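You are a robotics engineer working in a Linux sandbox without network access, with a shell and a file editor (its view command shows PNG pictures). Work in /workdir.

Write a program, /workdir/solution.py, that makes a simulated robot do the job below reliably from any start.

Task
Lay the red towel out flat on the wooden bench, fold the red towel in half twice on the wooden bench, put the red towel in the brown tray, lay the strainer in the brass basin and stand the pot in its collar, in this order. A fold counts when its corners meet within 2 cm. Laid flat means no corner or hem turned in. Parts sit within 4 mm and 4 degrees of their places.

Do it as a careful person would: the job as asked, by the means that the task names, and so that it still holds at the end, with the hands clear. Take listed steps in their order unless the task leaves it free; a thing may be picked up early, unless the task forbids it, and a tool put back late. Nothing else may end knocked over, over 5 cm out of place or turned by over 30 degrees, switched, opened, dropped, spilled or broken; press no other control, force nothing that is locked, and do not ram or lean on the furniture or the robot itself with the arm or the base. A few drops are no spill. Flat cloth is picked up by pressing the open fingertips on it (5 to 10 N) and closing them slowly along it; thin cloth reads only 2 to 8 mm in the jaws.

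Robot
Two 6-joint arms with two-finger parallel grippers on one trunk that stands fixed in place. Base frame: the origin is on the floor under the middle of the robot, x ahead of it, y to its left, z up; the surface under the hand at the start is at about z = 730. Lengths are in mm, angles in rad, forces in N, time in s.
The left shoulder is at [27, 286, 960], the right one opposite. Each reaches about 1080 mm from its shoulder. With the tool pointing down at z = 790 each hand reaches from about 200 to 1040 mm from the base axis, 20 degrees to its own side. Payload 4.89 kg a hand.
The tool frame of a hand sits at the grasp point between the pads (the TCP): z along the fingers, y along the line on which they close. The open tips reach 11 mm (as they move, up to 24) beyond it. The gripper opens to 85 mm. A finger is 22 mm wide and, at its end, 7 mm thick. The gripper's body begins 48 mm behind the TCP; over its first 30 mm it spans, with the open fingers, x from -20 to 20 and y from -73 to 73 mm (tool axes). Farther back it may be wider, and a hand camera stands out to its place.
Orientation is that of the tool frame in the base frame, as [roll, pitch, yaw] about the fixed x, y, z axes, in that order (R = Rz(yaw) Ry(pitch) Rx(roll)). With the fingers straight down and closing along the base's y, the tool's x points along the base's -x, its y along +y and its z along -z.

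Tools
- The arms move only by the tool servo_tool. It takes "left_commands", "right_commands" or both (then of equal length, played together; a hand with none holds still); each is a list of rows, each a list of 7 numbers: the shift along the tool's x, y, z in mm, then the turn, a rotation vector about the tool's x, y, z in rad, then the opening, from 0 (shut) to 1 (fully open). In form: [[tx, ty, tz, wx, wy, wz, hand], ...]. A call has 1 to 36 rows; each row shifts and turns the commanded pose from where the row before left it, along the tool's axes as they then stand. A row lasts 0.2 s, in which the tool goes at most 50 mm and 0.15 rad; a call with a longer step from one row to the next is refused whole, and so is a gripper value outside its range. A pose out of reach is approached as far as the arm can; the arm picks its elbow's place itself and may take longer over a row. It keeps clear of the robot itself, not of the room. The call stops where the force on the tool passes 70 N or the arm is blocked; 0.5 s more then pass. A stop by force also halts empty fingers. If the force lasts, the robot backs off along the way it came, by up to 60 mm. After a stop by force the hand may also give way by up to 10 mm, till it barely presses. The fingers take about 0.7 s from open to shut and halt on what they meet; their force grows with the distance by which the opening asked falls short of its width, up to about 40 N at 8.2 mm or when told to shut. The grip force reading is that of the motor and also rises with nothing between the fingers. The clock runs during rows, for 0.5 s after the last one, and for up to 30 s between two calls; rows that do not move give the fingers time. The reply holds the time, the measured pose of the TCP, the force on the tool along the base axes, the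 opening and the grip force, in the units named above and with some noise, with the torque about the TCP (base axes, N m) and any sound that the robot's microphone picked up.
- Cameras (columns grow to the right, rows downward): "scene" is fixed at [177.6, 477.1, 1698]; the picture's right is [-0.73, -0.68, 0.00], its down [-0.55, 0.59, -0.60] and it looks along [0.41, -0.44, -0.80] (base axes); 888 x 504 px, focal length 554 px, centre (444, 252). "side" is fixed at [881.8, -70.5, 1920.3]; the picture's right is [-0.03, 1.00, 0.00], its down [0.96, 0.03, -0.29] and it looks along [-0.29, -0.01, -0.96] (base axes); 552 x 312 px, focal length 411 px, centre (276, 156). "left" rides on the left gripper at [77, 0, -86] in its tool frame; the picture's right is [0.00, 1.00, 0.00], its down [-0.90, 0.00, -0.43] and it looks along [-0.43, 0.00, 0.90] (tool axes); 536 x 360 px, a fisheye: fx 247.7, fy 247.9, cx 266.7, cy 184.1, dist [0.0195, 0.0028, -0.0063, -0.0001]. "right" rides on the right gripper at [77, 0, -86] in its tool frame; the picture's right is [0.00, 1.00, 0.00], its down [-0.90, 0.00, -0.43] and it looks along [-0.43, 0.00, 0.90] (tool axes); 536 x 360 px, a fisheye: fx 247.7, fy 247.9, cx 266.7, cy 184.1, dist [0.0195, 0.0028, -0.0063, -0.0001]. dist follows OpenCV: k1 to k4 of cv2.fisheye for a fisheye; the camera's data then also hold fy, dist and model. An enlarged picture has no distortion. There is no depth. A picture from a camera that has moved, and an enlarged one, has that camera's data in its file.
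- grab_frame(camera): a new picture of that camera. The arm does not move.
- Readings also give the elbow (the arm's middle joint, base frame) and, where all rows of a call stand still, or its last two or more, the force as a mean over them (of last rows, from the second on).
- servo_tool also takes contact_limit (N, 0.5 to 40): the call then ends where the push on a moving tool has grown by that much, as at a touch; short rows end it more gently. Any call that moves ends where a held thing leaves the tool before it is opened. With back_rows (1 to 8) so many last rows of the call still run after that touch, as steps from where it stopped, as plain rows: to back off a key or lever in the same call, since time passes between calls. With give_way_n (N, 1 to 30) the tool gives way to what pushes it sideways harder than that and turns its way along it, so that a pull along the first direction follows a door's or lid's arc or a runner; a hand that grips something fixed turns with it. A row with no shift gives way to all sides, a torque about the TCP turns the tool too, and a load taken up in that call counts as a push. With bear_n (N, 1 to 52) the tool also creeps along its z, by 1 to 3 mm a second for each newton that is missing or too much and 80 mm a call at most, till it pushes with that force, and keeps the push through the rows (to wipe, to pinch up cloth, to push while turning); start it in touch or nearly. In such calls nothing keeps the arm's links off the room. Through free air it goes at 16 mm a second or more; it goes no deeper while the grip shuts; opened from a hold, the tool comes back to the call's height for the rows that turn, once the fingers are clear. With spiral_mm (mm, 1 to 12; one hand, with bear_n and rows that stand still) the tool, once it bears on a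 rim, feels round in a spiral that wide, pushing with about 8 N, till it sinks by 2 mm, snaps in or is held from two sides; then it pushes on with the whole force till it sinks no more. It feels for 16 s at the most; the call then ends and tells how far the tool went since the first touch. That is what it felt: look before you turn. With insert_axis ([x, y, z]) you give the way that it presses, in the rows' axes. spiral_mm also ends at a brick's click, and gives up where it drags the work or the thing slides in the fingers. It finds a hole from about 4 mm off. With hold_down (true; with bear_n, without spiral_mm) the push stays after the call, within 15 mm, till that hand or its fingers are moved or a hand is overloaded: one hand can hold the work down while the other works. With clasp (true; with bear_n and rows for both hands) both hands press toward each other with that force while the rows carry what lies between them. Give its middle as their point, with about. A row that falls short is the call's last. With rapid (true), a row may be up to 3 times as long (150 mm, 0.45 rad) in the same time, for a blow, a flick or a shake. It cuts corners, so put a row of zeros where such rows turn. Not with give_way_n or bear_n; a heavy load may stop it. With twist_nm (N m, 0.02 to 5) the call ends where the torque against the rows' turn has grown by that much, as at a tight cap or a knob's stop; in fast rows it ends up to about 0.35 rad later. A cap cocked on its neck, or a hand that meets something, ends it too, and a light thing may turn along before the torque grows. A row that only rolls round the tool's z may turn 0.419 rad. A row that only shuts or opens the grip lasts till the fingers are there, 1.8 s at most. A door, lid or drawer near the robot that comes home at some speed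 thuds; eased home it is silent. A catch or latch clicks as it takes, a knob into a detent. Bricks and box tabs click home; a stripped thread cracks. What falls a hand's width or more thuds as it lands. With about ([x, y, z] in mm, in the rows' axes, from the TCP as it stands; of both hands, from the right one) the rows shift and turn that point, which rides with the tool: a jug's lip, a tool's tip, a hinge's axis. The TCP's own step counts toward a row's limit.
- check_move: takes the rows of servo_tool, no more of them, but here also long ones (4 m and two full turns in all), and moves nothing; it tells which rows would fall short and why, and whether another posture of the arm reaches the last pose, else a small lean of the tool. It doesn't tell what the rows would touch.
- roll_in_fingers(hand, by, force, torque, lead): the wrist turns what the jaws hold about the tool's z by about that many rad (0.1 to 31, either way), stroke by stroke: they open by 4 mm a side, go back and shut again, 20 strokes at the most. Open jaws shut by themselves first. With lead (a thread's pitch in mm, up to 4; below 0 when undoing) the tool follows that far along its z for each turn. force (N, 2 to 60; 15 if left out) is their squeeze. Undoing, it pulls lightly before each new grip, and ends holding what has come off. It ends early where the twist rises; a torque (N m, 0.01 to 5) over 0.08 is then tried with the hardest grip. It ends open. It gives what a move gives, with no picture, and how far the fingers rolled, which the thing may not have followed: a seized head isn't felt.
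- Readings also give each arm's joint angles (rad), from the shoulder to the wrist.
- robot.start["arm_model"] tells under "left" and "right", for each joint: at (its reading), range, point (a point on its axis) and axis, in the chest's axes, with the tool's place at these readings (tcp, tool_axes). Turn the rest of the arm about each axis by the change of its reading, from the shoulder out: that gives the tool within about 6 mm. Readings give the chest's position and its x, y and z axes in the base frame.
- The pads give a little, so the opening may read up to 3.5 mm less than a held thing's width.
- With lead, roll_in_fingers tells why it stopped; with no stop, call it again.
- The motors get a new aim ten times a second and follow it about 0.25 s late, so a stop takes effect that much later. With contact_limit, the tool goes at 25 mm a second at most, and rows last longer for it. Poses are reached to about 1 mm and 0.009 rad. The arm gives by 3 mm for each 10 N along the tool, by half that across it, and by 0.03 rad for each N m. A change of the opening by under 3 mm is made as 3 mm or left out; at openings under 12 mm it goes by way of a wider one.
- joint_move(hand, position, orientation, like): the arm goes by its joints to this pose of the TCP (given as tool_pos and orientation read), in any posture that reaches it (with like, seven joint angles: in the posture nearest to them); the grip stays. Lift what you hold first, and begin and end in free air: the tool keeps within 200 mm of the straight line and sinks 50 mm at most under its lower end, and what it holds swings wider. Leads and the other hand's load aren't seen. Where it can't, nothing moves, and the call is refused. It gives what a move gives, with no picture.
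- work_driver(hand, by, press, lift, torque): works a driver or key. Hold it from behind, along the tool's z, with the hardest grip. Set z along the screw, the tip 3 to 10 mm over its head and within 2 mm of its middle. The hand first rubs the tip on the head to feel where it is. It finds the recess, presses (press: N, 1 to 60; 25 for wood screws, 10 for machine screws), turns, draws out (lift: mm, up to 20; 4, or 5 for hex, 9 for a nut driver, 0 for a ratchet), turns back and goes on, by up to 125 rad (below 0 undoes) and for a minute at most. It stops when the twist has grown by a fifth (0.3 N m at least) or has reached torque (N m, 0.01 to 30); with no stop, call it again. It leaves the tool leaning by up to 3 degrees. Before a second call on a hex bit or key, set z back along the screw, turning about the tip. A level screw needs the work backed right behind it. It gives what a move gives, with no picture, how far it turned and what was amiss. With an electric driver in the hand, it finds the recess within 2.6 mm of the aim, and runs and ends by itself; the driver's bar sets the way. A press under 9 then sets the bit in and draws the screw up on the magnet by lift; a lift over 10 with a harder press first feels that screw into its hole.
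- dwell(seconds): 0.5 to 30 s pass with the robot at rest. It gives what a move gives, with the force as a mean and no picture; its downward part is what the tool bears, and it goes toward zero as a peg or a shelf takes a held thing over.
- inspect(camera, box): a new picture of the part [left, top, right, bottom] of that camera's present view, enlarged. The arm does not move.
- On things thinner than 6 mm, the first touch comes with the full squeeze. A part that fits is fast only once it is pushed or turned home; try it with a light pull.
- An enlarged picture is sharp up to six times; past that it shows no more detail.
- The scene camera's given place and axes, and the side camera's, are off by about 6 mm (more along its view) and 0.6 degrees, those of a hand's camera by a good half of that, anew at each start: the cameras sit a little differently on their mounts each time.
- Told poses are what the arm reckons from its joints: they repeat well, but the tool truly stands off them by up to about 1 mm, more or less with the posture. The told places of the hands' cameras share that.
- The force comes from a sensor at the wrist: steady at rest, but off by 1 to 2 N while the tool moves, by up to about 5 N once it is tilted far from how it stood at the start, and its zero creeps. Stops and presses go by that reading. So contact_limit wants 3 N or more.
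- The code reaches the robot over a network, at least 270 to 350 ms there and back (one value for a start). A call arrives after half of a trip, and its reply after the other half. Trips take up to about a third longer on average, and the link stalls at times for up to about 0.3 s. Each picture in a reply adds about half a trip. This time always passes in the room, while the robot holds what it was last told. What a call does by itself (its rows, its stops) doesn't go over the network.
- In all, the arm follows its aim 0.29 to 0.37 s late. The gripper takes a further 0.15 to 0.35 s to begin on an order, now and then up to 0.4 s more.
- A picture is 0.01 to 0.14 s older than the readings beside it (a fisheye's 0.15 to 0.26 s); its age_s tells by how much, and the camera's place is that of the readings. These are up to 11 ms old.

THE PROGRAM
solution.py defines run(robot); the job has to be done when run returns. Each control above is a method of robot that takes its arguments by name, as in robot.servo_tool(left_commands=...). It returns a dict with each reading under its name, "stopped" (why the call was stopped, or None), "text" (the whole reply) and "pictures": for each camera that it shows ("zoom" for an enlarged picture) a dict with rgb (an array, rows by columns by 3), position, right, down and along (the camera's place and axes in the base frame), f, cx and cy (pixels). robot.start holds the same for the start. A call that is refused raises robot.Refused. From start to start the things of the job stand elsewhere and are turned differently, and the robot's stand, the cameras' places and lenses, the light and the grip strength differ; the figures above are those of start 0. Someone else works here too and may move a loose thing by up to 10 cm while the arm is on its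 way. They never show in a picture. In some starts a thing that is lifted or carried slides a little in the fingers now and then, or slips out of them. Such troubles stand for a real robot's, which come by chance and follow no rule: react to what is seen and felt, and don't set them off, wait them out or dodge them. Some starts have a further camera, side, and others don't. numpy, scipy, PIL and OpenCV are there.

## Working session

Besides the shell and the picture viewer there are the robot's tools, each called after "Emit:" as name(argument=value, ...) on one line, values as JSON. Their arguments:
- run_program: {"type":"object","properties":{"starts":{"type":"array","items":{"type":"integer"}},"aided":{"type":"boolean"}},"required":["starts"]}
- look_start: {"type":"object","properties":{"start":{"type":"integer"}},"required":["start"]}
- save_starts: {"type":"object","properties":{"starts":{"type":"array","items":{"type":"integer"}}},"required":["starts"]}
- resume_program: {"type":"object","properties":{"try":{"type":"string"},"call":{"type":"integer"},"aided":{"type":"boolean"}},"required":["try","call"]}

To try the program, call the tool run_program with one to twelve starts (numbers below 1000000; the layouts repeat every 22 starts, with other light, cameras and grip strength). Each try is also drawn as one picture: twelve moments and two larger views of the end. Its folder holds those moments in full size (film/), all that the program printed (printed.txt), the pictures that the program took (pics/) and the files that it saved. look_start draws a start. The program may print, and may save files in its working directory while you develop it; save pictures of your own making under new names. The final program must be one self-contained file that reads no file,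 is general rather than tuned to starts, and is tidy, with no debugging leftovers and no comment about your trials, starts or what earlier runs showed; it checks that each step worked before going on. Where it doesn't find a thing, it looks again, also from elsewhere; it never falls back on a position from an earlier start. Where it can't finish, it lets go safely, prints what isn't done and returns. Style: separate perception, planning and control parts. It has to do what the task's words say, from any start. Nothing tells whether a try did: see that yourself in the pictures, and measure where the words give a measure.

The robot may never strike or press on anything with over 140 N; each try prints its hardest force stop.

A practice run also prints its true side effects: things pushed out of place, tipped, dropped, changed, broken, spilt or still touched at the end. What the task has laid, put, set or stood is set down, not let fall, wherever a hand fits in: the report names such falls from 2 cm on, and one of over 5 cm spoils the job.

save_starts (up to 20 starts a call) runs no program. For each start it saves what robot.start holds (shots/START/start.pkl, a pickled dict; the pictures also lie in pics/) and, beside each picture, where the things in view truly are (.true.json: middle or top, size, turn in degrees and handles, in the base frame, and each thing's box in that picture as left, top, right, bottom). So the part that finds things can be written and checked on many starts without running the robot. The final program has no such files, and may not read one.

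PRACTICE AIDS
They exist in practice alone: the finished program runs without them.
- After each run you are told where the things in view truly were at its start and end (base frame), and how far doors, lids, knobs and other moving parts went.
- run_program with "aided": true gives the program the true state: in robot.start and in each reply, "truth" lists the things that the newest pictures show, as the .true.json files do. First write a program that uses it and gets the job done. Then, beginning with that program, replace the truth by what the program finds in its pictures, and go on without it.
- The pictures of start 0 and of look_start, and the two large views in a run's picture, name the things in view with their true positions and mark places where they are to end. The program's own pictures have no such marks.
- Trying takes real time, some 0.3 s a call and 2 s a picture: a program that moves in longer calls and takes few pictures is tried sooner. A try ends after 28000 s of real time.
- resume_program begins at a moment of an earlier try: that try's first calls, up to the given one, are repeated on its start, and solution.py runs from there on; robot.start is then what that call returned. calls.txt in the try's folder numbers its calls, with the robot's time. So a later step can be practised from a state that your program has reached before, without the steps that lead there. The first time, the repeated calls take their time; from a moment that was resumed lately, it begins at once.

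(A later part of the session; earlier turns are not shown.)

View /workdir/dev/m.png

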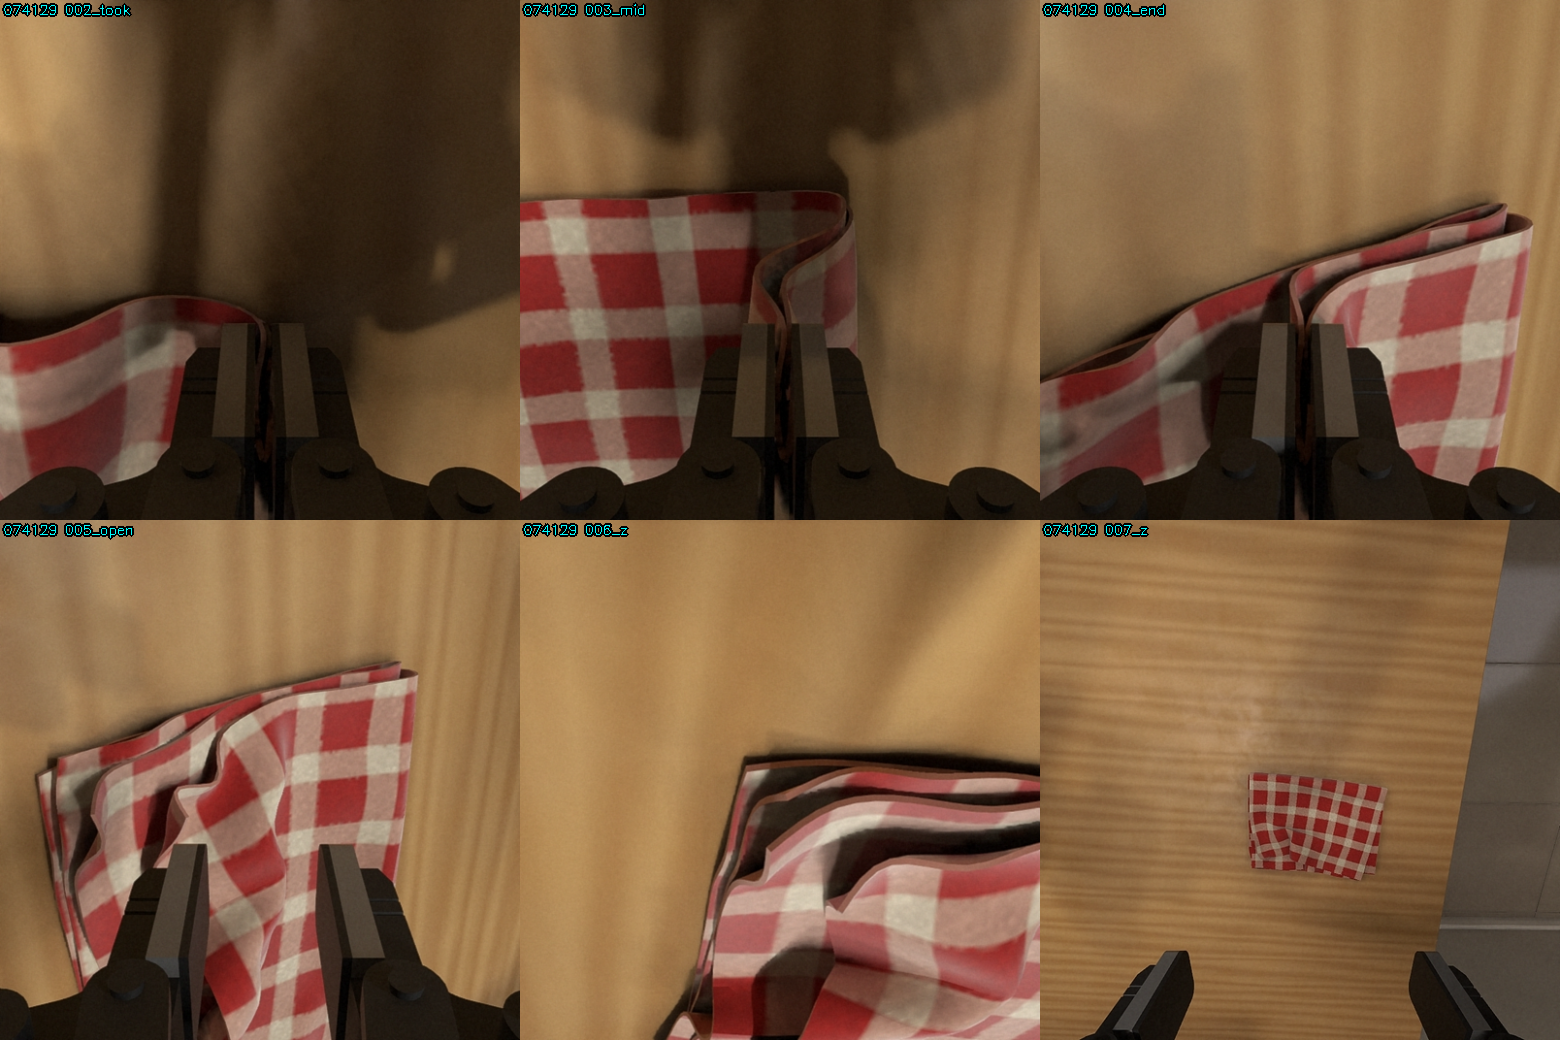

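```bash
cd /workdir && ls src dev && wc -l src/* && cat src/10_geometry* src/20_maps* src/21_bench*
```

```text
dev:
_m.py
_o.py
base.py
bl.sh
calls.sh
debug.py
e1.py
e10.py
e11.py
e12.py
e13.py
e14.py
e15.py
e16.py
e17.py
e18.py
e19.py
e2.py
e20.py
e21.py
e22.py
e23.py
e24.py
e25.py
e26.py
e27.py
e28.py
e29.py
e3.py
e30.py
e31.py
e32.py
e33.py
e34.py
e35.py
e36.py
e37.py
e38.py
e39.py
e4.py
e40.py
e41.py
e42.py
e43.py
e44.py
e45.py
e5.py
e6.py
e7.py
e8.py
e9.py
ed.py
fl.py
last.sh
lib.py
lib2.py
m.png
m1.png
m2.png
mk.sh
mont.py
prof.py
raw.py
rs.sh
seg0.py
setup.py
show.py
st.py
summ.py
summ2.py
t_br0.py
t_br1.py
t_br2.py
t_br3.py
t_br4.py
t_br5.py
t_c1.py
t_c2.py
t_c3.py
t_col.py
t_corn.py
t_lat.py
t_mask.py
t_mesh.py
t_scene.py
t_sheet.py
tl.py
vis.py
x.sh

src:
10_geometry.py
20_maps.py
21_bench.py
22_towel.py
24_brass.py
30_reach.py
32_cloth.py
34_stack.py
40_control.py
42_eyes.py
44_scene.py
50_towel.py
60_brass.py
70_run.py
  118 src/10_geometry.py
  101 src/20_maps.py
   49 src/21_bench.py
  228 src/22_towel.py
  168 src/24_brass.py
   86 src/30_reach.py
  270 src/32_cloth.py
   85 src/34_stack.py
   98 src/40_control.py
   31 src/42_eyes.py
   47 src/44_scene.py
  195 src/50_towel.py
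  153 src/60_brass.py
    9 src/70_run.py
 1638 total
"""Lay the towel flat, fold it twice, put it in the tray, then stack the basin, strainer and pot.

The parts, in order: geometry, perception, planning, control, the job.
Lengths are in mm and angles in rad; a height named h is counted from the bench top.
"""
from dataclasses import dataclass, replace
from functools import partial
from itertools import combinations, permutations, product

import cv2
import numpy as np
from scipy import ndimage, optimize
from scipy.spatial.transform import Rotation

BENCH_Z = 730.0
BENCH_SIZE = np.array([820.0, 1220.0])
LONG, SHORT = 400.0, 300.0

HANDS = ('left', 'right')
SIDE = {'left': 1, 'right': -1}
OTHER = {'left': 'right', 'right': 'left'}
FULL_GAP = 85.0
CAMERA_IN_TOOL = np.array([77.0, 0.0, -86.0])
TOOL_DOWN = np.diag([-1.0, 1.0, -1.0])


class Trouble(Exception):
    """A step did not go as planned."""


# ---------------------------------------------------------------------------
# Geometry
# ---------------------------------------------------------------------------

def unit(v):
    v = np.asarray(v, float)
    return v / np.maximum(np.linalg.norm(v, axis=-1, keepdims=True), 1e-9)


def dist(a, b):
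    return float(np.linalg.norm(np.subtract(a, b)))


def perp(v):
    return np.array([-v[1], v[0]])


def heading(v):
    return float(np.arctan2(v[1], v[0]))


def direction(angle):
    return np.stack([np.cos(angle), np.sin(angle)], -1)


def wrap(angle, period=2 * np.pi):
    return (angle + period / 2) % period - period / 2


def facing(v, toward):
    """v or its opposite, whichever agrees with toward."""
    return v if v @ toward >= 0 else -v


def swing(lean):
    """The rotation that swings a hanging axis toward the level vector lean, by its length."""
    return Rotation.from_rotvec([lean[1], -lean[0], 0]).as_matrix()


def tip_length(gap):
    """How far the fingertips reach beyond the tool's centre point at this opening."""
    return float(np.interp(gap, [20, 30, 40, 50, 60, 70, 85], [24, 23.2, 22.3, 20.8, 18.7, 16.1, 10.8]))


@dataclass(frozen=True)
class Pose:
    """A hand, placed by the point between its fingertips. At yaw 0 it closes along y."""
    xy: np.ndarray
    h: float
    yaw: float = 0.0
    lean: tuple = (0.0, 0.0)
    gap: float = FULL_GAP
    squeeze: bool = False

    def but(self, **changes):
        return replace(self, **changes)

    def vector(self):
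        return np.array([*self.xy, self.h, self.yaw, *self.lean, self.gap], float)

    def toward(self, goal, share):
        v = self.vector() + share * (goal.vector() - self.vector())
        return Pose(v[:2], v[2], v[3], v[4:6], v[6], goal.squeeze)

    def axes(self):
        return swing(self.lean) @ Rotation.from_euler('z', self.yaw).as_matrix() @ TOOL_DOWN

    def with_axes(self, axes):
        lean = unit(axes[:2, 2]) * np.arccos(np.clip(-axes[2, 2], -1, 1))
        yaw = heading((swing(-lean) @ axes @ TOOL_DOWN)[:2, 0])
        return self.but(yaw=self.yaw + wrap(yaw - self.yaw), lean=lean)

    def tipped(self, lean):
        return self.with_axes(swing(lean) @ self.axes())

    def shifted(self, by):
        return self.but(xy=self.xy + by[:2], h=self.h + by[2])

    def backed(self, by):
        return self.shifted(-by * self.axes()[:, 2])

    def tcp(self):
        return np.array([*self.xy, BENCH_Z + self.h]) - tip_length(self.gap) * self.axes()[:, 2]

    def camera(self):
        return self.tcp() + self.axes() @ CAMERA_IN_TOOL


# ---------------------------------------------------------------------------
# Perception: pictures and maps
# ---------------------------------------------------------------------------

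def project(picture, points):
    """Column and row of base-frame points in a picture."""
    ray = np.asarray(points, float) - picture['position']
    x, y, z = (ray @ picture[axis] for axis in ('right', 'down', 'along'))
    if picture.get('model') == 'fisheye':
        radius = np.hypot(x, y) + 1e-9
        angle = np.arctan2(radius, z)
        scale = angle * np.polyval([*picture['dist'][::-1], 1], np.minimum(angle, 1.5) ** 2) / radius
    else:
        scale = 1 / np.maximum(z, 1e-3)
    return np.stack([picture['cx'] + picture['f'] * scale * x,
                     picture['cy'] + picture.get('fy', picture['f']) * scale * y], -1)


def remounted(picture, mount):
    """The picture with its camera shifted and turned, both in the camera's own axes."""
    axes = np.array([picture['right'], picture['down'], picture['along']]).T
    right, down, along = (axes @ Rotation.from_rotvec(mount[3:]).as_matrix()).T
    return dict(picture, position=picture['position'] + axes @ mount[:3], right=right, down=down, along=along)


def clear_of_fingers(picture, pose):
    """The pixels of a hand camera's picture that its own gripper does not hide."""
    clear = np.ones(picture['rgb'].shape[:2], np.uint8)
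    pad, tip = pose.gap / 2, tip_length(pose.gap)
    for box in (((-14, pad - 3, tip + 3), (14, pad + 11, tip - 22)),
                ((-16, pad - 3, tip - 16), (16, pad + 20, tip - 45)),
                ((-23, pad - 9, tip - 38), (23, pad + 36, -45)),
                ((-23, 0, -45), (23, 75, -60))):
        points = np.stack(np.meshgrid(*np.linspace(*box, 4).T), -1).reshape(-1, 3)
        for side in (1, -1):
            pixels = project(picture, pose.tcp() + points * [1, side, 1] @ pose.axes().T)
            cv2.fillConvexPoly(clear, cv2.convexHull(np.clip(pixels, -2e4, 2e4).astype(np.int32)), 0)
    return clear


def sees(picture, pixels):
    clear = picture.get('clear', np.ones(picture['rgb'].shape[:2], np.uint8))
    return ndimage.map_coordinates(clear, np.moveaxis(pixels[..., ::-1], -1, 0), order=0) > 0


def circle(xy, radius, h=0.0, count=16):
    return at_height(xy + radius * direction(np.linspace(0, 2 * np.pi, count, endpoint=False)), h)


def at_height(xy, h):
    xy = np.asarray(xy, float)
    return np.concatenate([xy, np.full_like(xy[..., :1], BENCH_Z + h)], -1)


def colour_layers(rgb, blur=1.0):
    """Brightness, redness and yellowness as logarithms, so that the light only shifts them."""
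    log = np.log(cv2.GaussianBlur(rgb.astype(np.float32), (0, 0), blur) + 4)
    return log[..., 1], log[..., 0] - log[..., 1], log[..., 1] - log[..., 2]


class Map:
    """A picture redrawn as a level plane at height h: rows run along x, columns along y."""

    def __init__(self, picture, low, high, res=1.0, h=2.0):
        self.low, self.res = np.array(low, float), res
        self.xy = np.stack(np.meshgrid(*(np.arange(a, b, res) for a, b in zip(low, high)), indexing='ij'), -1)
        pixel = project(picture, at_height(self.xy, h)).astype(np.float32)
        self.seen = sees(picture, pixel)
        self.rgb = cv2.remap(picture['rgb'], pixel, None, cv2.INTER_LINEAR, borderMode=cv2.BORDER_REPLICATE)
        self.light, self.red, self.yellow = colour_layers(self.rgb)

    def place(self, cell):
        return self.low + np.asarray(cell, float) * self.res

    def sample(self, layer, xy):
        cell = np.moveaxis((np.asarray(xy) - self.low) / self.res, -1, 0)
        return ndimage.map_coordinates(layer, cell, order=1, mode='nearest')

    def morph(self, mask, operation, radius):
        size = 2 * int(round(radius / self.res)) + 1
        disc = cv2.getStructuringElement(cv2.MORPH_ELLIPSE, (size, size))
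        return cv2.morphologyEx(mask.astype(np.uint8), operation, disc) > 0

    def blur(self, layer, radius):
        return cv2.GaussianBlur(layer.astype(np.float32), (0, 0), radius / self.res)

    def wood(self):
        """Brightness, redness and yellowness of the bench top, which fills most of the map."""
        bare = self.seen & (self.yellow > np.percentile(self.yellow[self.seen], 75) - 0.1)
        return [np.median(layer[bare]) for layer in (self.light, self.red, self.yellow)]

    def best_match(self, mask, clearance):
        """How well, up to 1, and where a shape fits the mask. clearance tells how far points are outside it."""
        steps = np.arange(-200, 201, self.res)
        outside = clearance(np.stack(np.meshgrid(steps, steps, indexing='ij'), -1))
        body, rim, round_it = outside < 0, abs(outside + 6) < 6, abs(outside - 7) < 6
        kernel = 0.25 * body / body.sum() + 0.25 * rim / rim.sum() - 0.5 * round_it / round_it.sum()
        score = cv2.filter2D((2 * mask.astype(np.float32) - 1) * self.seen, -1, kernel, borderType=cv2.BORDER_CONSTANT)
        return score.max(), self.place(np.unravel_index(np.argmax(score), score.shape))


# ---------------------------------------------------------------------------
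# Perception: the bench and the tray
# ---------------------------------------------------------------------------

@dataclass
class Bench:
    low: np.ndarray
    high: np.ndarray


def find_bench(picture):
    """The bench by its near left corner: wood within it, floor beyond. None if that is not in view."""
    view = Map(picture, picture['position'][:2] - 400, picture['position'][:2] + 400, res=4.0, h=0.0)
    warmth = view.red + view.yellow + 0.3 * view.light
    levels = np.percentile(warmth[view.seen], [15, 90])
    wood = np.sign(warmth - levels.mean()) * view.seen
    within = np.cumsum(np.cumsum(wood[::-1], 0)[::-1], 1)
    cell = np.unravel_index(np.argmax(within), within.shape)
    if 2 * within[cell] - wood.sum() < 0.6 * view.seen.sum() or not 5 < min(cell) <= max(cell) < len(wood) - 5:
        return None
    low = view.place(cell) + [10, -10 - BENCH_SIZE[1]]
    return Bench(low, low + BENCH_SIZE)


@dataclass
class Tray:
    xy: np.ndarray
    yaw: float
    SIZE = np.array([230.0, 290.0])
    RIM = 22.0

    def axes(self):
        return direction(self.yaw + np.array([0, np.pi / 2]))

    def clearance(self, xy):
        """How far these points are outside the tray."""
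        return (abs((xy - self.xy) @ self.axes().T) - self.SIZE / 2).max(-1)


def find_tray(picture, bench):
    view = Map(picture, bench.low - 30, bench.high, res=2.0, h=Tray.RIM)
    light, _, yellow = view.wood()
    dark = (light - view.light) + 3 * (yellow - view.yellow) > 0.9
    matches = {yaw: view.best_match(dark, Tray(np.zeros(2), yaw).clearance) for yaw in np.arange(-0.8, 0.8, 0.02)}
    yaw = max(matches, key=lambda yaw: matches[yaw][0])
    score, xy = matches[yaw]
    return Tray(xy, yaw) if score > 0.5 else None
```

```bash
cd /workdir && cat src/22_towel* src/30_reach* src/32_cloth*
```

```text
# ---------------------------------------------------------------------------
# Perception: the towel
# ---------------------------------------------------------------------------

def towel_mask(view, tray):
    """The red checks and the pale stripes round them, or None where there are none."""
    light, red, yellow = view.wood()
    checks = view.morph(view.seen & (view.red > red + 0.42) & (view.yellow < yellow - 0.17), cv2.MORPH_OPEN, 2)
    stripes = view.morph(checks, cv2.MORPH_CLOSE, 12) & ~checks
    if checks.sum() * view.res ** 2 < 1000 or not stripes.any():
        return None
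    unlike_wood = yellow - view.yellow + 0.3 * np.maximum(view.red - red - 0.1, 0)
    mask = (unlike_wood > 0.6 * np.median(unlike_wood[stripes])) & view.seen
    # Glare on the bench and the tray's floor are pale too, but less pink, and the floor is darker than the cloth by it.
    glow, pink = view.light + view.red - light - red, view.red - view.yellow - red + yellow
    cloth_glow = view.blur(glow * checks, 12) / (view.blur(checks, 12) + 1e-6)
    by_pink = view.morph(view.morph(pink > 0.18, cv2.MORPH_CLOSE, 8), cv2.MORPH_DILATE, 3)
    mask &= np.where(tray.clearance(view.xy) < 5, (glow > cloth_glow - 0.14) | (pink > 0.33), (glow > -1.2) & by_pink)
    mask = checks | (mask & view.morph(checks, cv2.MORPH_DILATE, 24))
    mask = view.morph(view.morph(mask, cv2.MORPH_OPEN, 1), cv2.MORPH_CLOSE, 3)
    labels, count = ndimage.label(view.morph(ndimage.binary_fill_holes(mask), cv2.MORPH_OPEN, 2))
    return labels == 1 + np.argmax(ndimage.sum(checks, labels, range(1, count + 1)))


@dataclass(eq=False)
class Tip:
    """A point of the outline that juts out. hems: how well each of its sides follows the weave."""
    index: int
    xy: np.ndarray
    sides: np.ndarray
    hems: np.ndarray

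    @property
    def inward(self):
        return unit(self.sides.sum(0))

    @property
    def angle(self):
        return float(np.arccos(np.clip(self.sides[0] @ self.sides[1], -1, 1)))

    @property
    def cornerness(self):
        return float(self.hems.mean() * np.exp(-((self.angle - np.pi / 2) / 0.45) ** 2))


class Towel:
    """The towel as seen from above. The outline has a point for each mm."""

    def __init__(self, view, mask):
        self.view, self.mask = view, mask
        self.share = mask.sum() * view.res ** 2 / (LONG * SHORT)
        self.middle = view.xy[mask].mean(0)
        self.whole = not (mask & ~ndimage.binary_erosion(view.seen, iterations=3, border_value=1)).any()
        rings = cv2.findContours(mask.astype(np.uint8), cv2.RETR_EXTERNAL, cv2.CHAIN_APPROX_NONE)[0]
        ring = ndimage.gaussian_filter1d(view.place(max(rings, key=len)[:, 0, ::-1]), 1.5, axis=0, mode='wrap')
        ring = np.vstack([ring, ring[:1]])
        run = np.r_[0, np.cumsum(np.linalg.norm(np.diff(ring, axis=0), axis=1))]
        self.outline = np.stack([np.interp(np.arange(0, run[-1]), run, axis) for axis in ring.T], 1)
        along_x, along_y = np.gradient(view.red)
        slope = (along_x + 1j * along_y) * view.morph(mask, cv2.MORPH_ERODE, 3)
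        self.contrast = np.abs(slope) ** 2
        self.weave = self.contrast * np.exp(4j * np.angle(slope))
        self.tips = self.find_tips()

    def follows_weave(self, points, way):
        """1 where the checks at these points run along way or across it, -1 where on the bias."""
        weave = self.view.sample(self.weave, points).sum() / (self.view.sample(self.contrast, points).sum() + 1e-9)
        return float((weave * np.exp(-4j * heading(way))).real)

    def axes(self):
        """The two ways in which the checks run, the one nearer to x first."""
        return direction(np.angle(self.weave.sum()) / 4 + np.array([0, np.pi / 2]))

    def size(self):
        return np.ptp(np.percentile(self.outline @ self.axes().T, [4, 96], axis=0), axis=0)

    def diagonals(self):
        """The ways out to the corners of an oblong outline, by [low or high end] of each of the axes."""
        return unit(np.array(list(product((-1, 1), repeat=2))) @ self.axes()).reshape(2, 2, 2)

    def corners(self):
        reach = self.diagonals() @ self.outline.T
        weights = np.exp(2 * (reach - reach.max(-1, keepdims=True)))
        return weights @ self.outline / weights.sum(-1, keepdims=True)

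    def find_tips(self):
        ring = self.outline @ [1, 1j]
        bend = np.mean([np.angle((np.roll(ring, -k) - ring) * np.conj(ring - np.roll(ring, k))) for k in (12, 28)], 0)
        tips = []
        for index in np.flatnonzero((bend == ndimage.maximum_filter1d(bend, 41, mode='wrap')) & (bend > 0.5)):
            sides, hems = [], []
            for sign in (-1, 1):
                points = self.outline[(index + sign * np.arange(5, 40)) % len(ring)]
                way = unit(points[-8:].mean(0) - points[:8].mean(0))
                sides.append(way)
                hems.append(self.follows_weave(points[:, None] + np.outer(np.arange(4, 18), sign * perp(way)), way))
            tips.append(Tip(index, self.outline[index], np.array(sides), np.array(hems)))
        return tips


class Checks:
    """The grid of checks that fits the towel's upper face; it may bend like a polynomial of this degree."""
    PITCH = 33.5

    def __init__(self, towel, degree):
        self.towel, view = towel, towel.view
        self.xy, self.red, body, self.inner = (layer[::3, ::3] for layer in (
            view.xy, view.red, *(view.morph(towel.mask, cv2.MORPH_ERODE, rim) for rim in (3, 1 + 7 * degree))))
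        self.counts, self.strength = map(np.array, zip(*(self.count(way, degree) for way in towel.axes())))
        redness = np.cos(2 * np.pi * self.counts).min(0)
        checks, stripes = body & (redness > 0.45), body & (redness < -0.45)
        is_red = self.red > (np.median(self.red[checks]) + np.percentile(self.red[stripes], 70)) / 2
        self.sure, self.amiss = checks | stripes, (checks & ~is_red) | (stripes & is_red)

    def count(self, way, degree):
        """The running number of checks along way, and how strongly the picture shows them."""
        inner, turn = self.inner, 2j * np.pi
        red = (self.red - self.red[inner].mean()) * inner
        x, y = np.moveaxis((self.xy - self.towel.middle) / 200, -1, 0)
        warps = np.stack([x ** i * y ** j for i in range(degree + 1) for j in range(degree + 1 - i)][1:], -1)
        count = self.xy @ way / self.PITCH
        wave = ndimage.gaussian_filter(red * np.exp(-turn * count), 5) * inner
        steps = np.concatenate([(np.roll(wave, 1, axis) * wave.conj())[inner] for axis in (0, 1)])
        terms = np.concatenate([(np.roll(warps, 1, axis) - warps)[inner] for axis in (0, 1)])
        fit = np.linalg.lstsq(terms * abs(steps)[:, None], np.angle(steps) * abs(steps), rcond=None)[0]
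        count += warps @ fit / (2 * np.pi)
        wave = red * np.exp(-turn * count)
        ripple = np.angle(ndimage.gaussian_filter(wave, 7) / wave.sum()) if degree > 1 else 0
        return count + (np.angle(wave.sum()) + ripple) / (2 * np.pi), abs(wave.sum()) / abs(red).sum()

    def at(self, xy):
        view = self.towel.view
        return np.array([view.sample(counts, view.low + (xy - view.low) / 3) for counts in self.counts])

    def disorder(self, xy=(0, 0), radius=np.inf):
        """The share of the face, within radius of xy, that breaks the grid: another layer shows there."""
        near = np.linalg.norm(self.xy - xy, axis=-1) < radius
        return self.amiss[near].sum() / (self.sure[near].sum() + 1)


@dataclass
class Flap:
    """A place of the outline beyond which depth mm of cloth are missing: turned in, over or under."""
    xy: np.ndarray
    outward: np.ndarray
    depth: float


class Sheet:
    """A towel that lies mostly open. Counting its checks tells which part of the cloth each outline point is."""
    CHECKS = np.array([8.82, 12.32])
    HEM_PHASE = np.array([0.28, 0.19])
    SIZE = CHECKS * Checks.PITCH
    CORNERS = SIZE * [[0, 0], [0, 1], [1, 1], [1, 0]]

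    def __init__(self, towel):
        self.towel, self.checks = towel, Checks(towel, 3)
        counts = self.checks.at(towel.outline)
        short_first = np.argsort(np.ptp(counts, axis=1))
        self.axes = towel.axes()[short_first]
        self.cloth = Checks.PITCH * np.stack(list(map(self.from_hem, counts[short_first], self.CHECKS, self.HEM_PHASE)), 1)
        self.regular = self.checks.strength.min() > 0.33 and all(np.ptp(self.cloth, axis=0) < self.SIZE + 35)
        self.flaps = self.find_flaps()
        self.missing = sum(flap.depth for flap in self.flaps)
        self.worst = max((flap.depth for flap in self.flaps), default=0.0)

    @staticmethod
    def from_hem(counts, total, phase):
        """The counts from the place where the first hem must be, whichever way round the pattern lies."""
        hems = (np.floor(counts.min()) + np.arange(-5, 4)[:, None] + [phase, -(phase + total) % 1]).reshape(-1, 1)
        beyond = np.maximum(hems - counts, counts - hems - total)
        on_hem = np.maximum((abs(beyond) < 0.07).sum(1) - 60, 0)
        off_centre = abs(hems[:, 0] + total / 2 - counts.mean())
        return counts - hems[np.argmax(on_hem - (beyond > 0.12).sum(1) - off_centre)]

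    def flap_at(self, place):
        """The cloth that is missing between the outline and this place on the towel's rim."""
        nearest = np.argmin(np.linalg.norm(self.cloth - place, axis=1))
        depth = -cv2.pointPolygonTest(self.cloth.astype(np.float32), tuple(map(float, place)), True)
        normal = np.trunc(2.001 * (place / self.SIZE - 0.5))
        outward = unit(max(depth, 0) * unit(place - self.cloth[nearest]) + 6 * normal)
        rounding = np.interp(np.linalg.norm(self.CORNERS - place, axis=1).min(), [0, 25], [5, 0])
        return Flap(self.towel.outline[nearest], outward @ self.axes, depth - rounding)

    def find_flaps(self):
        rim = np.vstack([np.linspace(self.CORNERS[k - 1], self.CORNERS[k], 30, endpoint=False) for k in range(4)])
        flaps = []
        for flap in sorted(map(self.flap_at, rim), key=lambda flap: -flap.depth):
            if flap.depth > 7.5 and all(dist(flap.xy, other.xy) > max(45, other.depth) for other in flaps):
                flaps.append(flap)
        return flaps

    def flaps_on_top(self):
        """Those that may lie on top: at the far hem, which lands first, only those that break the grid of checks."""
        return [flap for flap in self.flaps
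                if flap.outward[0] < 0.3 or self.checks.disorder(flap.xy, flap.depth + 12) > 0.06]


def read_sheet(towel):
    sheet = Sheet(towel) if towel.share > 0.72 else None
    return sheet if sheet and sheet.regular else None


def middle_line(towel, axis):
    """The two ends of the line that has as many checks before it as behind it, along this axis of the towel."""
    counts = Checks(towel, 2).at(towel.outline)
    counts -= np.percentile(counts, [10, 90], axis=1).mean(0)[:, None]
    return towel.outline[[np.argmin(abs(counts[axis]) + (side * counts[1 - axis] < 0)) for side in (-1, 1)]]


def is_folded(towel, times):
    """Whether the towel has the size that so many folds give it, and one even layer on top."""
    excess = np.sort(towel.size()) - sorted([LONG / 2, SHORT / times])
    return all(abs(excess - 5) < 22) and towel.share * 2 ** times > 0.85 and Checks(towel, 1).disorder() < 0.04 * times


def corner_heights(from_left, from_right, parallax):
    """How high the corners stand, by two views in which each mm of height shifts them by parallax along y."""
    shift = (from_right.corners() - from_left.corners())[..., 1]
    return (shift - shift.min()) / parallax


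def find_towel(picture, bench, tray, res=1.0):
    view = Map(picture, bench.low + 3, bench.high - 3, res)
    mask = towel_mask(view, tray) if view.seen.any() else None
    return None if mask is None else Towel(view, mask)


# ---------------------------------------------------------------------------
# Planning: reach
# ---------------------------------------------------------------------------

def arm_base(hand):
    return np.array([60.0, 420.0 * SIDE[hand], 960.0])


def wrist_frame(hand, pose):
    """The wrist as seen from the arm's base, the way the arm points, and the wrist's middle axis."""
    along = pose.axes()[:, 2]
    wrist = pose.tcp() - 242 * along - arm_base(hand)
    out = direction(heading(wrist) + SIDE[hand] * np.arcsin(min(1.0, 134 / np.hypot(*wrist[:2]))))
    return wrist, out, unit(np.cross(along, [*perp(out), 0]))


def wrist_place(hand, pose):
    """How far out and how far up from the shoulder the forearm must end for this pose."""
    wrist, out, middle_axis = wrist_frame(hand, pose)
    end = wrist - 100 * middle_axis
    return end[:2] @ out, end[2]


def wrist_roll(hand, pose):
    """The angle of the arm's last joint."""
    _, out, middle_axis = wrist_frame(hand, pose)
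    x, y, _ = middle_axis @ pose.axes()
    rough = pose.yaw - heading(out)
    return rough + wrap(np.arctan2(-y, -x) - rough)


def stretch(hand, pose):
    return float(np.hypot(*wrist_place(hand, pose)))


def overreach(hand, pose):
    """1 where the pose is too far for the arm, -1 where it is too near, else 0."""
    return int(stretch(hand, pose) > 805) - int(wrist_place(hand, pose)[0] < 170)


def too_far(hand, xy):
    """By how many mm the upright hand falls short of this place on the bench."""
    return max(0.0, stretch(hand, Pose(xy, 0.0)) - 790)


def meets_shelf(pose, bench):
    """Whether the wrist would be as high and as far back as the shelf over the bench."""
    wrist = pose.tcp() - 242 * pose.axes()[:, 2]
    return bench is not None and wrist[2] > BENCH_Z + 610 and wrist[0] > bench.low[0] + 485


def within_reach(hand, pose, bench):
    """The same fingertip place, with the hand leant as little as brings it into reach."""
    out = unit(pose.xy - arm_base(hand)[:2])
    for _ in range(25):
        excess = int(meets_shelf(pose, bench)) or overreach(hand, pose)
        if not excess:
            break
        pose = pose.tipped(0.05 * excess * out)
    roll = wrist_roll(hand, pose)
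    return pose.but(yaw=pose.yaw + np.clip(roll, -2.9, 2.9) - roll)


def easy_yaw(hand, xy):
    """The yaw at which the wrist's last joint is in the middle of its range."""
    out = xy - arm_base(hand)[:2]
    return heading(out) + SIDE[hand] * 134 / np.linalg.norm(out)


def yaw_for(closing, near=0.0):
    """The yaw nearest to near at which the fingers close along this line."""
    return near + wrap(heading(closing) - np.pi / 2 - near, np.pi)


def untwisted(hand, poses):
    """The poses of one grip, all turned by the same half turns, so that the last joint has most room."""
    choices = [[pose.but(yaw=pose.yaw + turns * np.pi) for pose in poses] for turns in range(-2, 3)]
    return min(choices, key=lambda choice: max(abs(wrist_roll(hand, pose)) for pose in choice))


def eye_pose(xy, height, yaw=0.0, slant=0.0, lean=-0.12):
    """A pose whose camera is this high and sees xy that far ahead of straight down, past the fingers."""
    pose = Pose(np.zeros(2), 0.0, yaw, lean * direction(yaw))
    return pose.shifted(at_height(xy - height * np.tan(slant) * direction(yaw), height) - pose.camera())


# ---------------------------------------------------------------------------
# Planning: the towel
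# ---------------------------------------------------------------------------

TRAIL = 0.6
DIAGONAL = 425.0
HANDS_APART = 172.0
GAPS = 36.0, 62.0
PRESS = 18
STEPS = 40


@dataclass
class Leg:
    """A straight move of one or both hands, in rows of at most step mm, and no fewer than rows."""
    goals: dict
    step: float = 44.0
    rows: int = 1


def alter(poses, **changes):
    return {hand: pose.but(**changes) for hand, pose in poses.items()}


@dataclass(frozen=True)
class Pinch:
    """One finger stands on the cloth, bite mm inward of xy; the other sweeps the edge up to it."""
    xy: np.ndarray
    inward: np.ndarray
    bite: float = 42.0
    yaw: float = 0.0

    def turned(self, near):
        return replace(self, yaw=yaw_for(self.inward, near))

    def open(self, h):
        gap = self.bite + 15
        return Pose(self.xy + self.inward * (self.bite - gap / 2), h, self.yaw, gap=gap)

    def shut(self, h):
        return Pose(self.xy + self.inward * self.bite, h, self.yaw, gap=0.0)


def letting_go(poses):
    """Open the hands a little, without a leaning one's lower finger going down, and draw them back."""
    poses = {hand: pose.but(gap=24.0, h=pose.h + 10 * abs(pose.axes()[2, 1])) for hand, pose in poses.items()}
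    return [Leg(poses, rows=3), Leg({hand: pose.backed(70) for hand, pose in poses.items()})]


def work_spot(bench, tray, parts):
    """Where both hands reach the open towel, well to the left of everything else."""
    taken = max(tray.xy[1] + tray.SIZE[1] / 2, *(part.xy[1] + part.radius for part in parts))
    return np.array([max(bench.low[0] + 230, 580), min(max(taken + 290, 40), bench.high[1] - 240)])


def too_far_for_both(ends):
    return min(too_far('left', a.xy) + too_far('right', b.xy) for a, b in permutations(ends))


def best_hem(towel, tips):
    """The two tips most likely to be the ends of one hem, a long one if possible, or None."""
    ends = far_ends(tips)
    axis = ends[1].xy - ends[0].xy
    scores = {}
    for tip, other in permutations(tips, 2):
        a, b = tip.xy, other.xy
        if not 250 < dist(a, b) < 435 or too_far_for_both((tip, other)):
            continue
        band = np.linspace(a, b, 100)[:, None] + np.outer(np.arange(-25, 26, 2), perp(unit(b - a)))
        weave = towel.follows_weave(band, b - a)
        aside = abs((a - b) @ perp(unit(axis)))
        beside_diagonal = (np.linalg.norm(axis) > DIAGONAL and other in ends and aside > 125
                           and min(dist(a, end.xy) for end in ends) > 200)
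        if beside_diagonal or (tip.cornerness > 0.35 and weave > 0.3):
            scores[tip, other] = (tip.cornerness + 0.7 * other.cornerness + 0.5 * weave + 0.5 * beside_diagonal
                                  - abs(dist(a, b) - LONG) / 300)
    return max(scores, key=scores.get, default=None)


def far_ends(tips):
    return max(combinations(tips, 2), key=lambda pair: dist(pair[0].xy, pair[1].xy))


def fetching(towel, scene):
    """A pinch on the towel's face, as far as can be from the tray's rim and from the brass parts."""
    places = towel.view.xy[towel.view.morph(towel.mask, cv2.MORPH_ERODE, 15)]
    room = np.min([abs(scene.tray.clearance(places)), *(part.clearance(places) for part in scene.parts.values())], 0)
    return Pinch(places[np.argmax(np.minimum(room, 70) - places[:, 0] / 100)] - [12, 0], np.array([1.0, 0.0])).turned(-0.5)


def trail_path(hand, spot):
    """Hang the towel from one hand and draw it out along the bench; its tail is then a corner."""
    way = np.array([0.0, SIDE[hand]])
    top = Pose(spot - 300 * way, 520, 0.0, -way, 0.0)
    return [Leg({hand: top}), Leg({hand: top}, rows=2),
            Leg({hand: top.but(xy=spot - 200 * way, h=440)}, step=30),
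            Leg({hand: top.but(xy=spot + 245 * way, h=12, lean=-TRAIL * way)}, step=35)]


class Spread:
    """Hang the towel between both hands, swing it out and lay it down toward the robot."""

    def __init__(self, pinches, spot, middle):
        self.spot = spot
        turned_over = perp(unit(pinches[0].xy + pinches[1].xy - 2 * middle))

        def cost(pair):
            left, right = (pinch.xy for pinch in pair)
            return (right - left) @ (0.2 * turned_over + [0, 1]) + 20 * (too_far('left', left) + too_far('right', right))

        given = dict(zip(HANDS, min(permutations(pinches), key=cost)))
        turn = wrap(np.pi / 2 - heading(given['left'].xy - given['right'].xy))
        self.pinches, self.hanging, self.landing = {}, {}, {}
        for hand, pinch in given.items():
            link = unit(given[OTHER[hand]].xy - pinch.xy)
            twist = turn + wrap(heading(facing(perp(link), pinch.inward)) - heading(pinch.inward))
            slant = -SIDE[hand] * np.clip(np.arcsin(pinch.inward @ link), 0, 1.0)
            yaw, xy = yaw_for(pinch.inward), spot + [-120, 170 * SIDE[hand]]
            taking, self.hanging[hand], self.landing[hand] = untwisted(hand, [
                Pose(pinch.xy, 0.0, yaw), Pose(xy + [350, 0], 330, yaw + twist, (0.0, 0.8 * slant), 0.0),
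                Pose(xy, 0.0, yaw + twist + slant, TRAIL * direction(slant), 0.0)])
            self.pinches[hand] = replace(pinch, yaw=taking.yaw)

    def both(self, poses, x, h, span):
        return {hand: pose.but(xy=self.spot + [x, SIDE[hand] * span / 2], h=h) for hand, pose in poses.items()}

    def raised(self):
        span = dist(*(pinch.shut(0).xy for pinch in self.pinches.values()))
        return Leg(self.both(self.hanging, 60, 340, max(span - 30, 200)))

    def stretched(self):
        return Leg(self.both(self.hanging, 60, 340, 525), step=4)

    def fling(self, span):
        """The legs that get ready, the quick ones that swing the free hem out, and those that lay the held one down."""
        drop = np.clip(LONG * SHORT / (span + 55) - 38, 225, 360)
        x = 10 - drop / 2
        ready = self.both(self.hanging, x + drop - 195, drop + 70, span)
        return ([Leg(ready), Leg(ready, rows=3)],
                [Leg(self.both(self.hanging, x + drop + ahead, drop + up, span), step)
                 for ahead, up, step in ((-135, 70, 31), (75, 40, 72), (-85, -110, 75))],
                [Leg(self.both(self.landing, x + 25, 22, span), step=30), Leg(self.both(self.landing, x, 10, span), step=20)])


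@dataclass
class Stroke:
    """One finger stands on the cloth; the other slides outward and back as the hand opens to these gaps.
    rise is the slope by which it goes more lightly."""
    stand: np.ndarray
    outward: np.ndarray
    gaps: np.ndarray
    rise: float = 0.0

    def ends(self):
        return self.stand + np.outer([0, max(self.gaps)], self.outward)

    def legs(self, hand):
        yaw = yaw_for(self.outward, easy_yaw(hand, self.stand))

        def at(gap, h):
            half = gap / 2 + 7
            lean = max(0.35 / half + half / 4000, self.rise)
            return {hand: Pose(self.stand + self.outward * gap / 2, h + half * lean, yaw, self.outward * lean, gap)}

        return [Leg(at(0, 45), rows=4), Leg(at(0, 12)), Leg(at(0, -1), step=6), *(Leg(at(gap, -1)) for gap in self.gaps),
                Leg(at(self.gaps[-1], -1)), Leg(at(self.gaps[-1], 45))]


def sweeping(stand, outward, rise=0.0):
    """The stroke that sweeps out a flap that lies on top."""
    return Stroke(stand, outward, np.linspace(14, 76, 10), rise)


def uncurling(corner, outward):
    """The stroke that presses down a corner that stands up, bends it the other way and lays it out again."""
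    return Stroke(corner - 49 * outward, outward, np.r_[14:47:6, 46, 46, 40:3:-6, 4, 4, 14:71:8])


def hem_to_turn(sheet):
    """Pinches at the ends of the hem by which an open towel is best laid down anew."""
    corners = list(map(sheet.flap_at, sheet.CORNERS))

    def cost(k):
        ends = corners[k - 1], corners[k]
        return sum(max(end.depth, 27) - end.xy[0] / 25 for end in ends) + 45 * (k % 2 == 0) + 20 * too_far_for_both(ends)

    best = min(range(4), key=cost)
    return [Pinch(end.xy, unit(unit(np.sign(sheet.axes @ (sheet.towel.middle - end.xy)) @ sheet.axes) - 0.3 * end.outward))
            for end in (corners[best - 1], corners[best])]


@dataclass(frozen=True)
class Ridge:
    """Both fingers draw the cloth in alike, so that it rises to a ridge at xy."""
    xy: np.ndarray
    yaw: float
    gap: float

    def open(self, h):
        return Pose(self.xy, h, self.yaw, gap=self.gap)

    def shut(self, h):
        return Pose(self.xy, h, self.yaw, gap=0.0)


class Fold:
    """Lift the towel by the ends of its middle line till the halves hang together, and trail it down again."""

    def __init__(self, ends, hands, layers):
        along = unit(ends[1] - ends[0])
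        places = ends[0] + np.outer([19, max(dist(*ends) - 17, 19 + HANDS_APART)], along)
        self.way, self.layers = facing(perp(along), np.ones(2)), layers
        # Side by side, the hands have their cameras outward.
        self.pinches = {hand: Ridge(xy, yaw_for(self.way, -0.5 * SIDE[hand]), GAPS[layers - 1]) for hand, xy in zip(hands, places)}

    def both(self, ahead, h, lean=0.0):
        return {hand: Pose(pinch.xy + ahead * self.way, h, pinch.yaw, -lean * self.way, 0.0)
                for hand, pinch in self.pinches.items()}

    def legs(self):
        drop, low = ((LONG, SHORT)[self.layers - 1] - GAPS[self.layers - 1]) / 2, 6 + 4 * self.layers
        hem = -drop / 2 - 15
        return [Leg(self.both(0, drop + 40), step=20), Leg(self.both(hem - 125, drop + 30), step=25),
                Leg(self.both(hem - 90, drop + 3, 0.1), step=12), Leg(self.both(hem, drop - 30, 0.4), step=18),
                Leg(self.both(hem + drop - 20, low + 8, TRAIL), step=16), Leg(self.both(hem + drop, low, TRAIL), step=10)]

    def strain(self):
        return max(stretch(hand, pose) for hand, pose in self.both(0, 0).items())


def ways_to_fold(towel, layers):
    """The ways of halving the towel, the easiest first: its length along y, and the next time its width along x."""
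    ends = middle_line(towel, 2 - layers)
    return sorted((Fold(ends, hands, layers) for hands in list(permutations(HANDS))[layers - 1:]), key=Fold.strain)


class Stowing:
    """Lift the folded towel by both ends of its spine, and lay it in the tray with its open side first."""
    BITE = 56.0
    FAR = 1

    def __init__(self, packet):
        open_side, spine = packet.corners()[::self.FAR]
        self.way, self.width = perp(unit(spine[0] - spine[1])), dist(spine.mean(0), open_side.mean(0))
        self.start, self.span = spine.mean(0), max(dist(*spine) - 36, HANDS_APART)
        self.drop = SHORT / 2 - self.BITE + 5
        self.pinches = {hand: Pinch(pose.xy, -self.FAR * self.way, self.BITE, pose.yaw)
                        for hand, pose in self.both(self.start, self.way, 0).items()}

    def both(self, xy, way, h, lean=0.0):
        return {hand: Pose(xy + side * self.span / 2 * perp(way), h, heading(way) - side * np.pi / 2, lean * way, 0.0)
                for hand, side in SIDE.items()}

    def over(self, tray, ahead, h):
        """The left hand may have to lean to reach the tray; it then comes nearer, so as not to stretch the spine."""
        way = tray.axes()[0]
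        poses = self.both(tray.xy + ahead * way + 12 * perp(way), way, h, -0.1)
        left = within_reach('left', poses['left'], None)
        return dict(poses, left=left.but(xy=left.xy + [0, 15 * left.lean[1]]))

    def carried(self, tray):
        drop, start = self.drop, self.start - self.FAR * self.BITE * self.way
        return [Leg(self.both(start, self.way, drop + 95), step=18), Leg(self.over(tray, 0, drop + 95), step=25, rows=3)]

    def laid(self, tray):
        drop, over = self.drop, partial(self.over, tray)
        return [Leg(over(100, drop + 50), step=20), Leg(over(92, drop + 10), step=10), Leg(over(32, drop - 18), step=14),
                Leg(over(72 - drop, 32), step=14), Leg(over(60 - drop, 22), step=8)]
```

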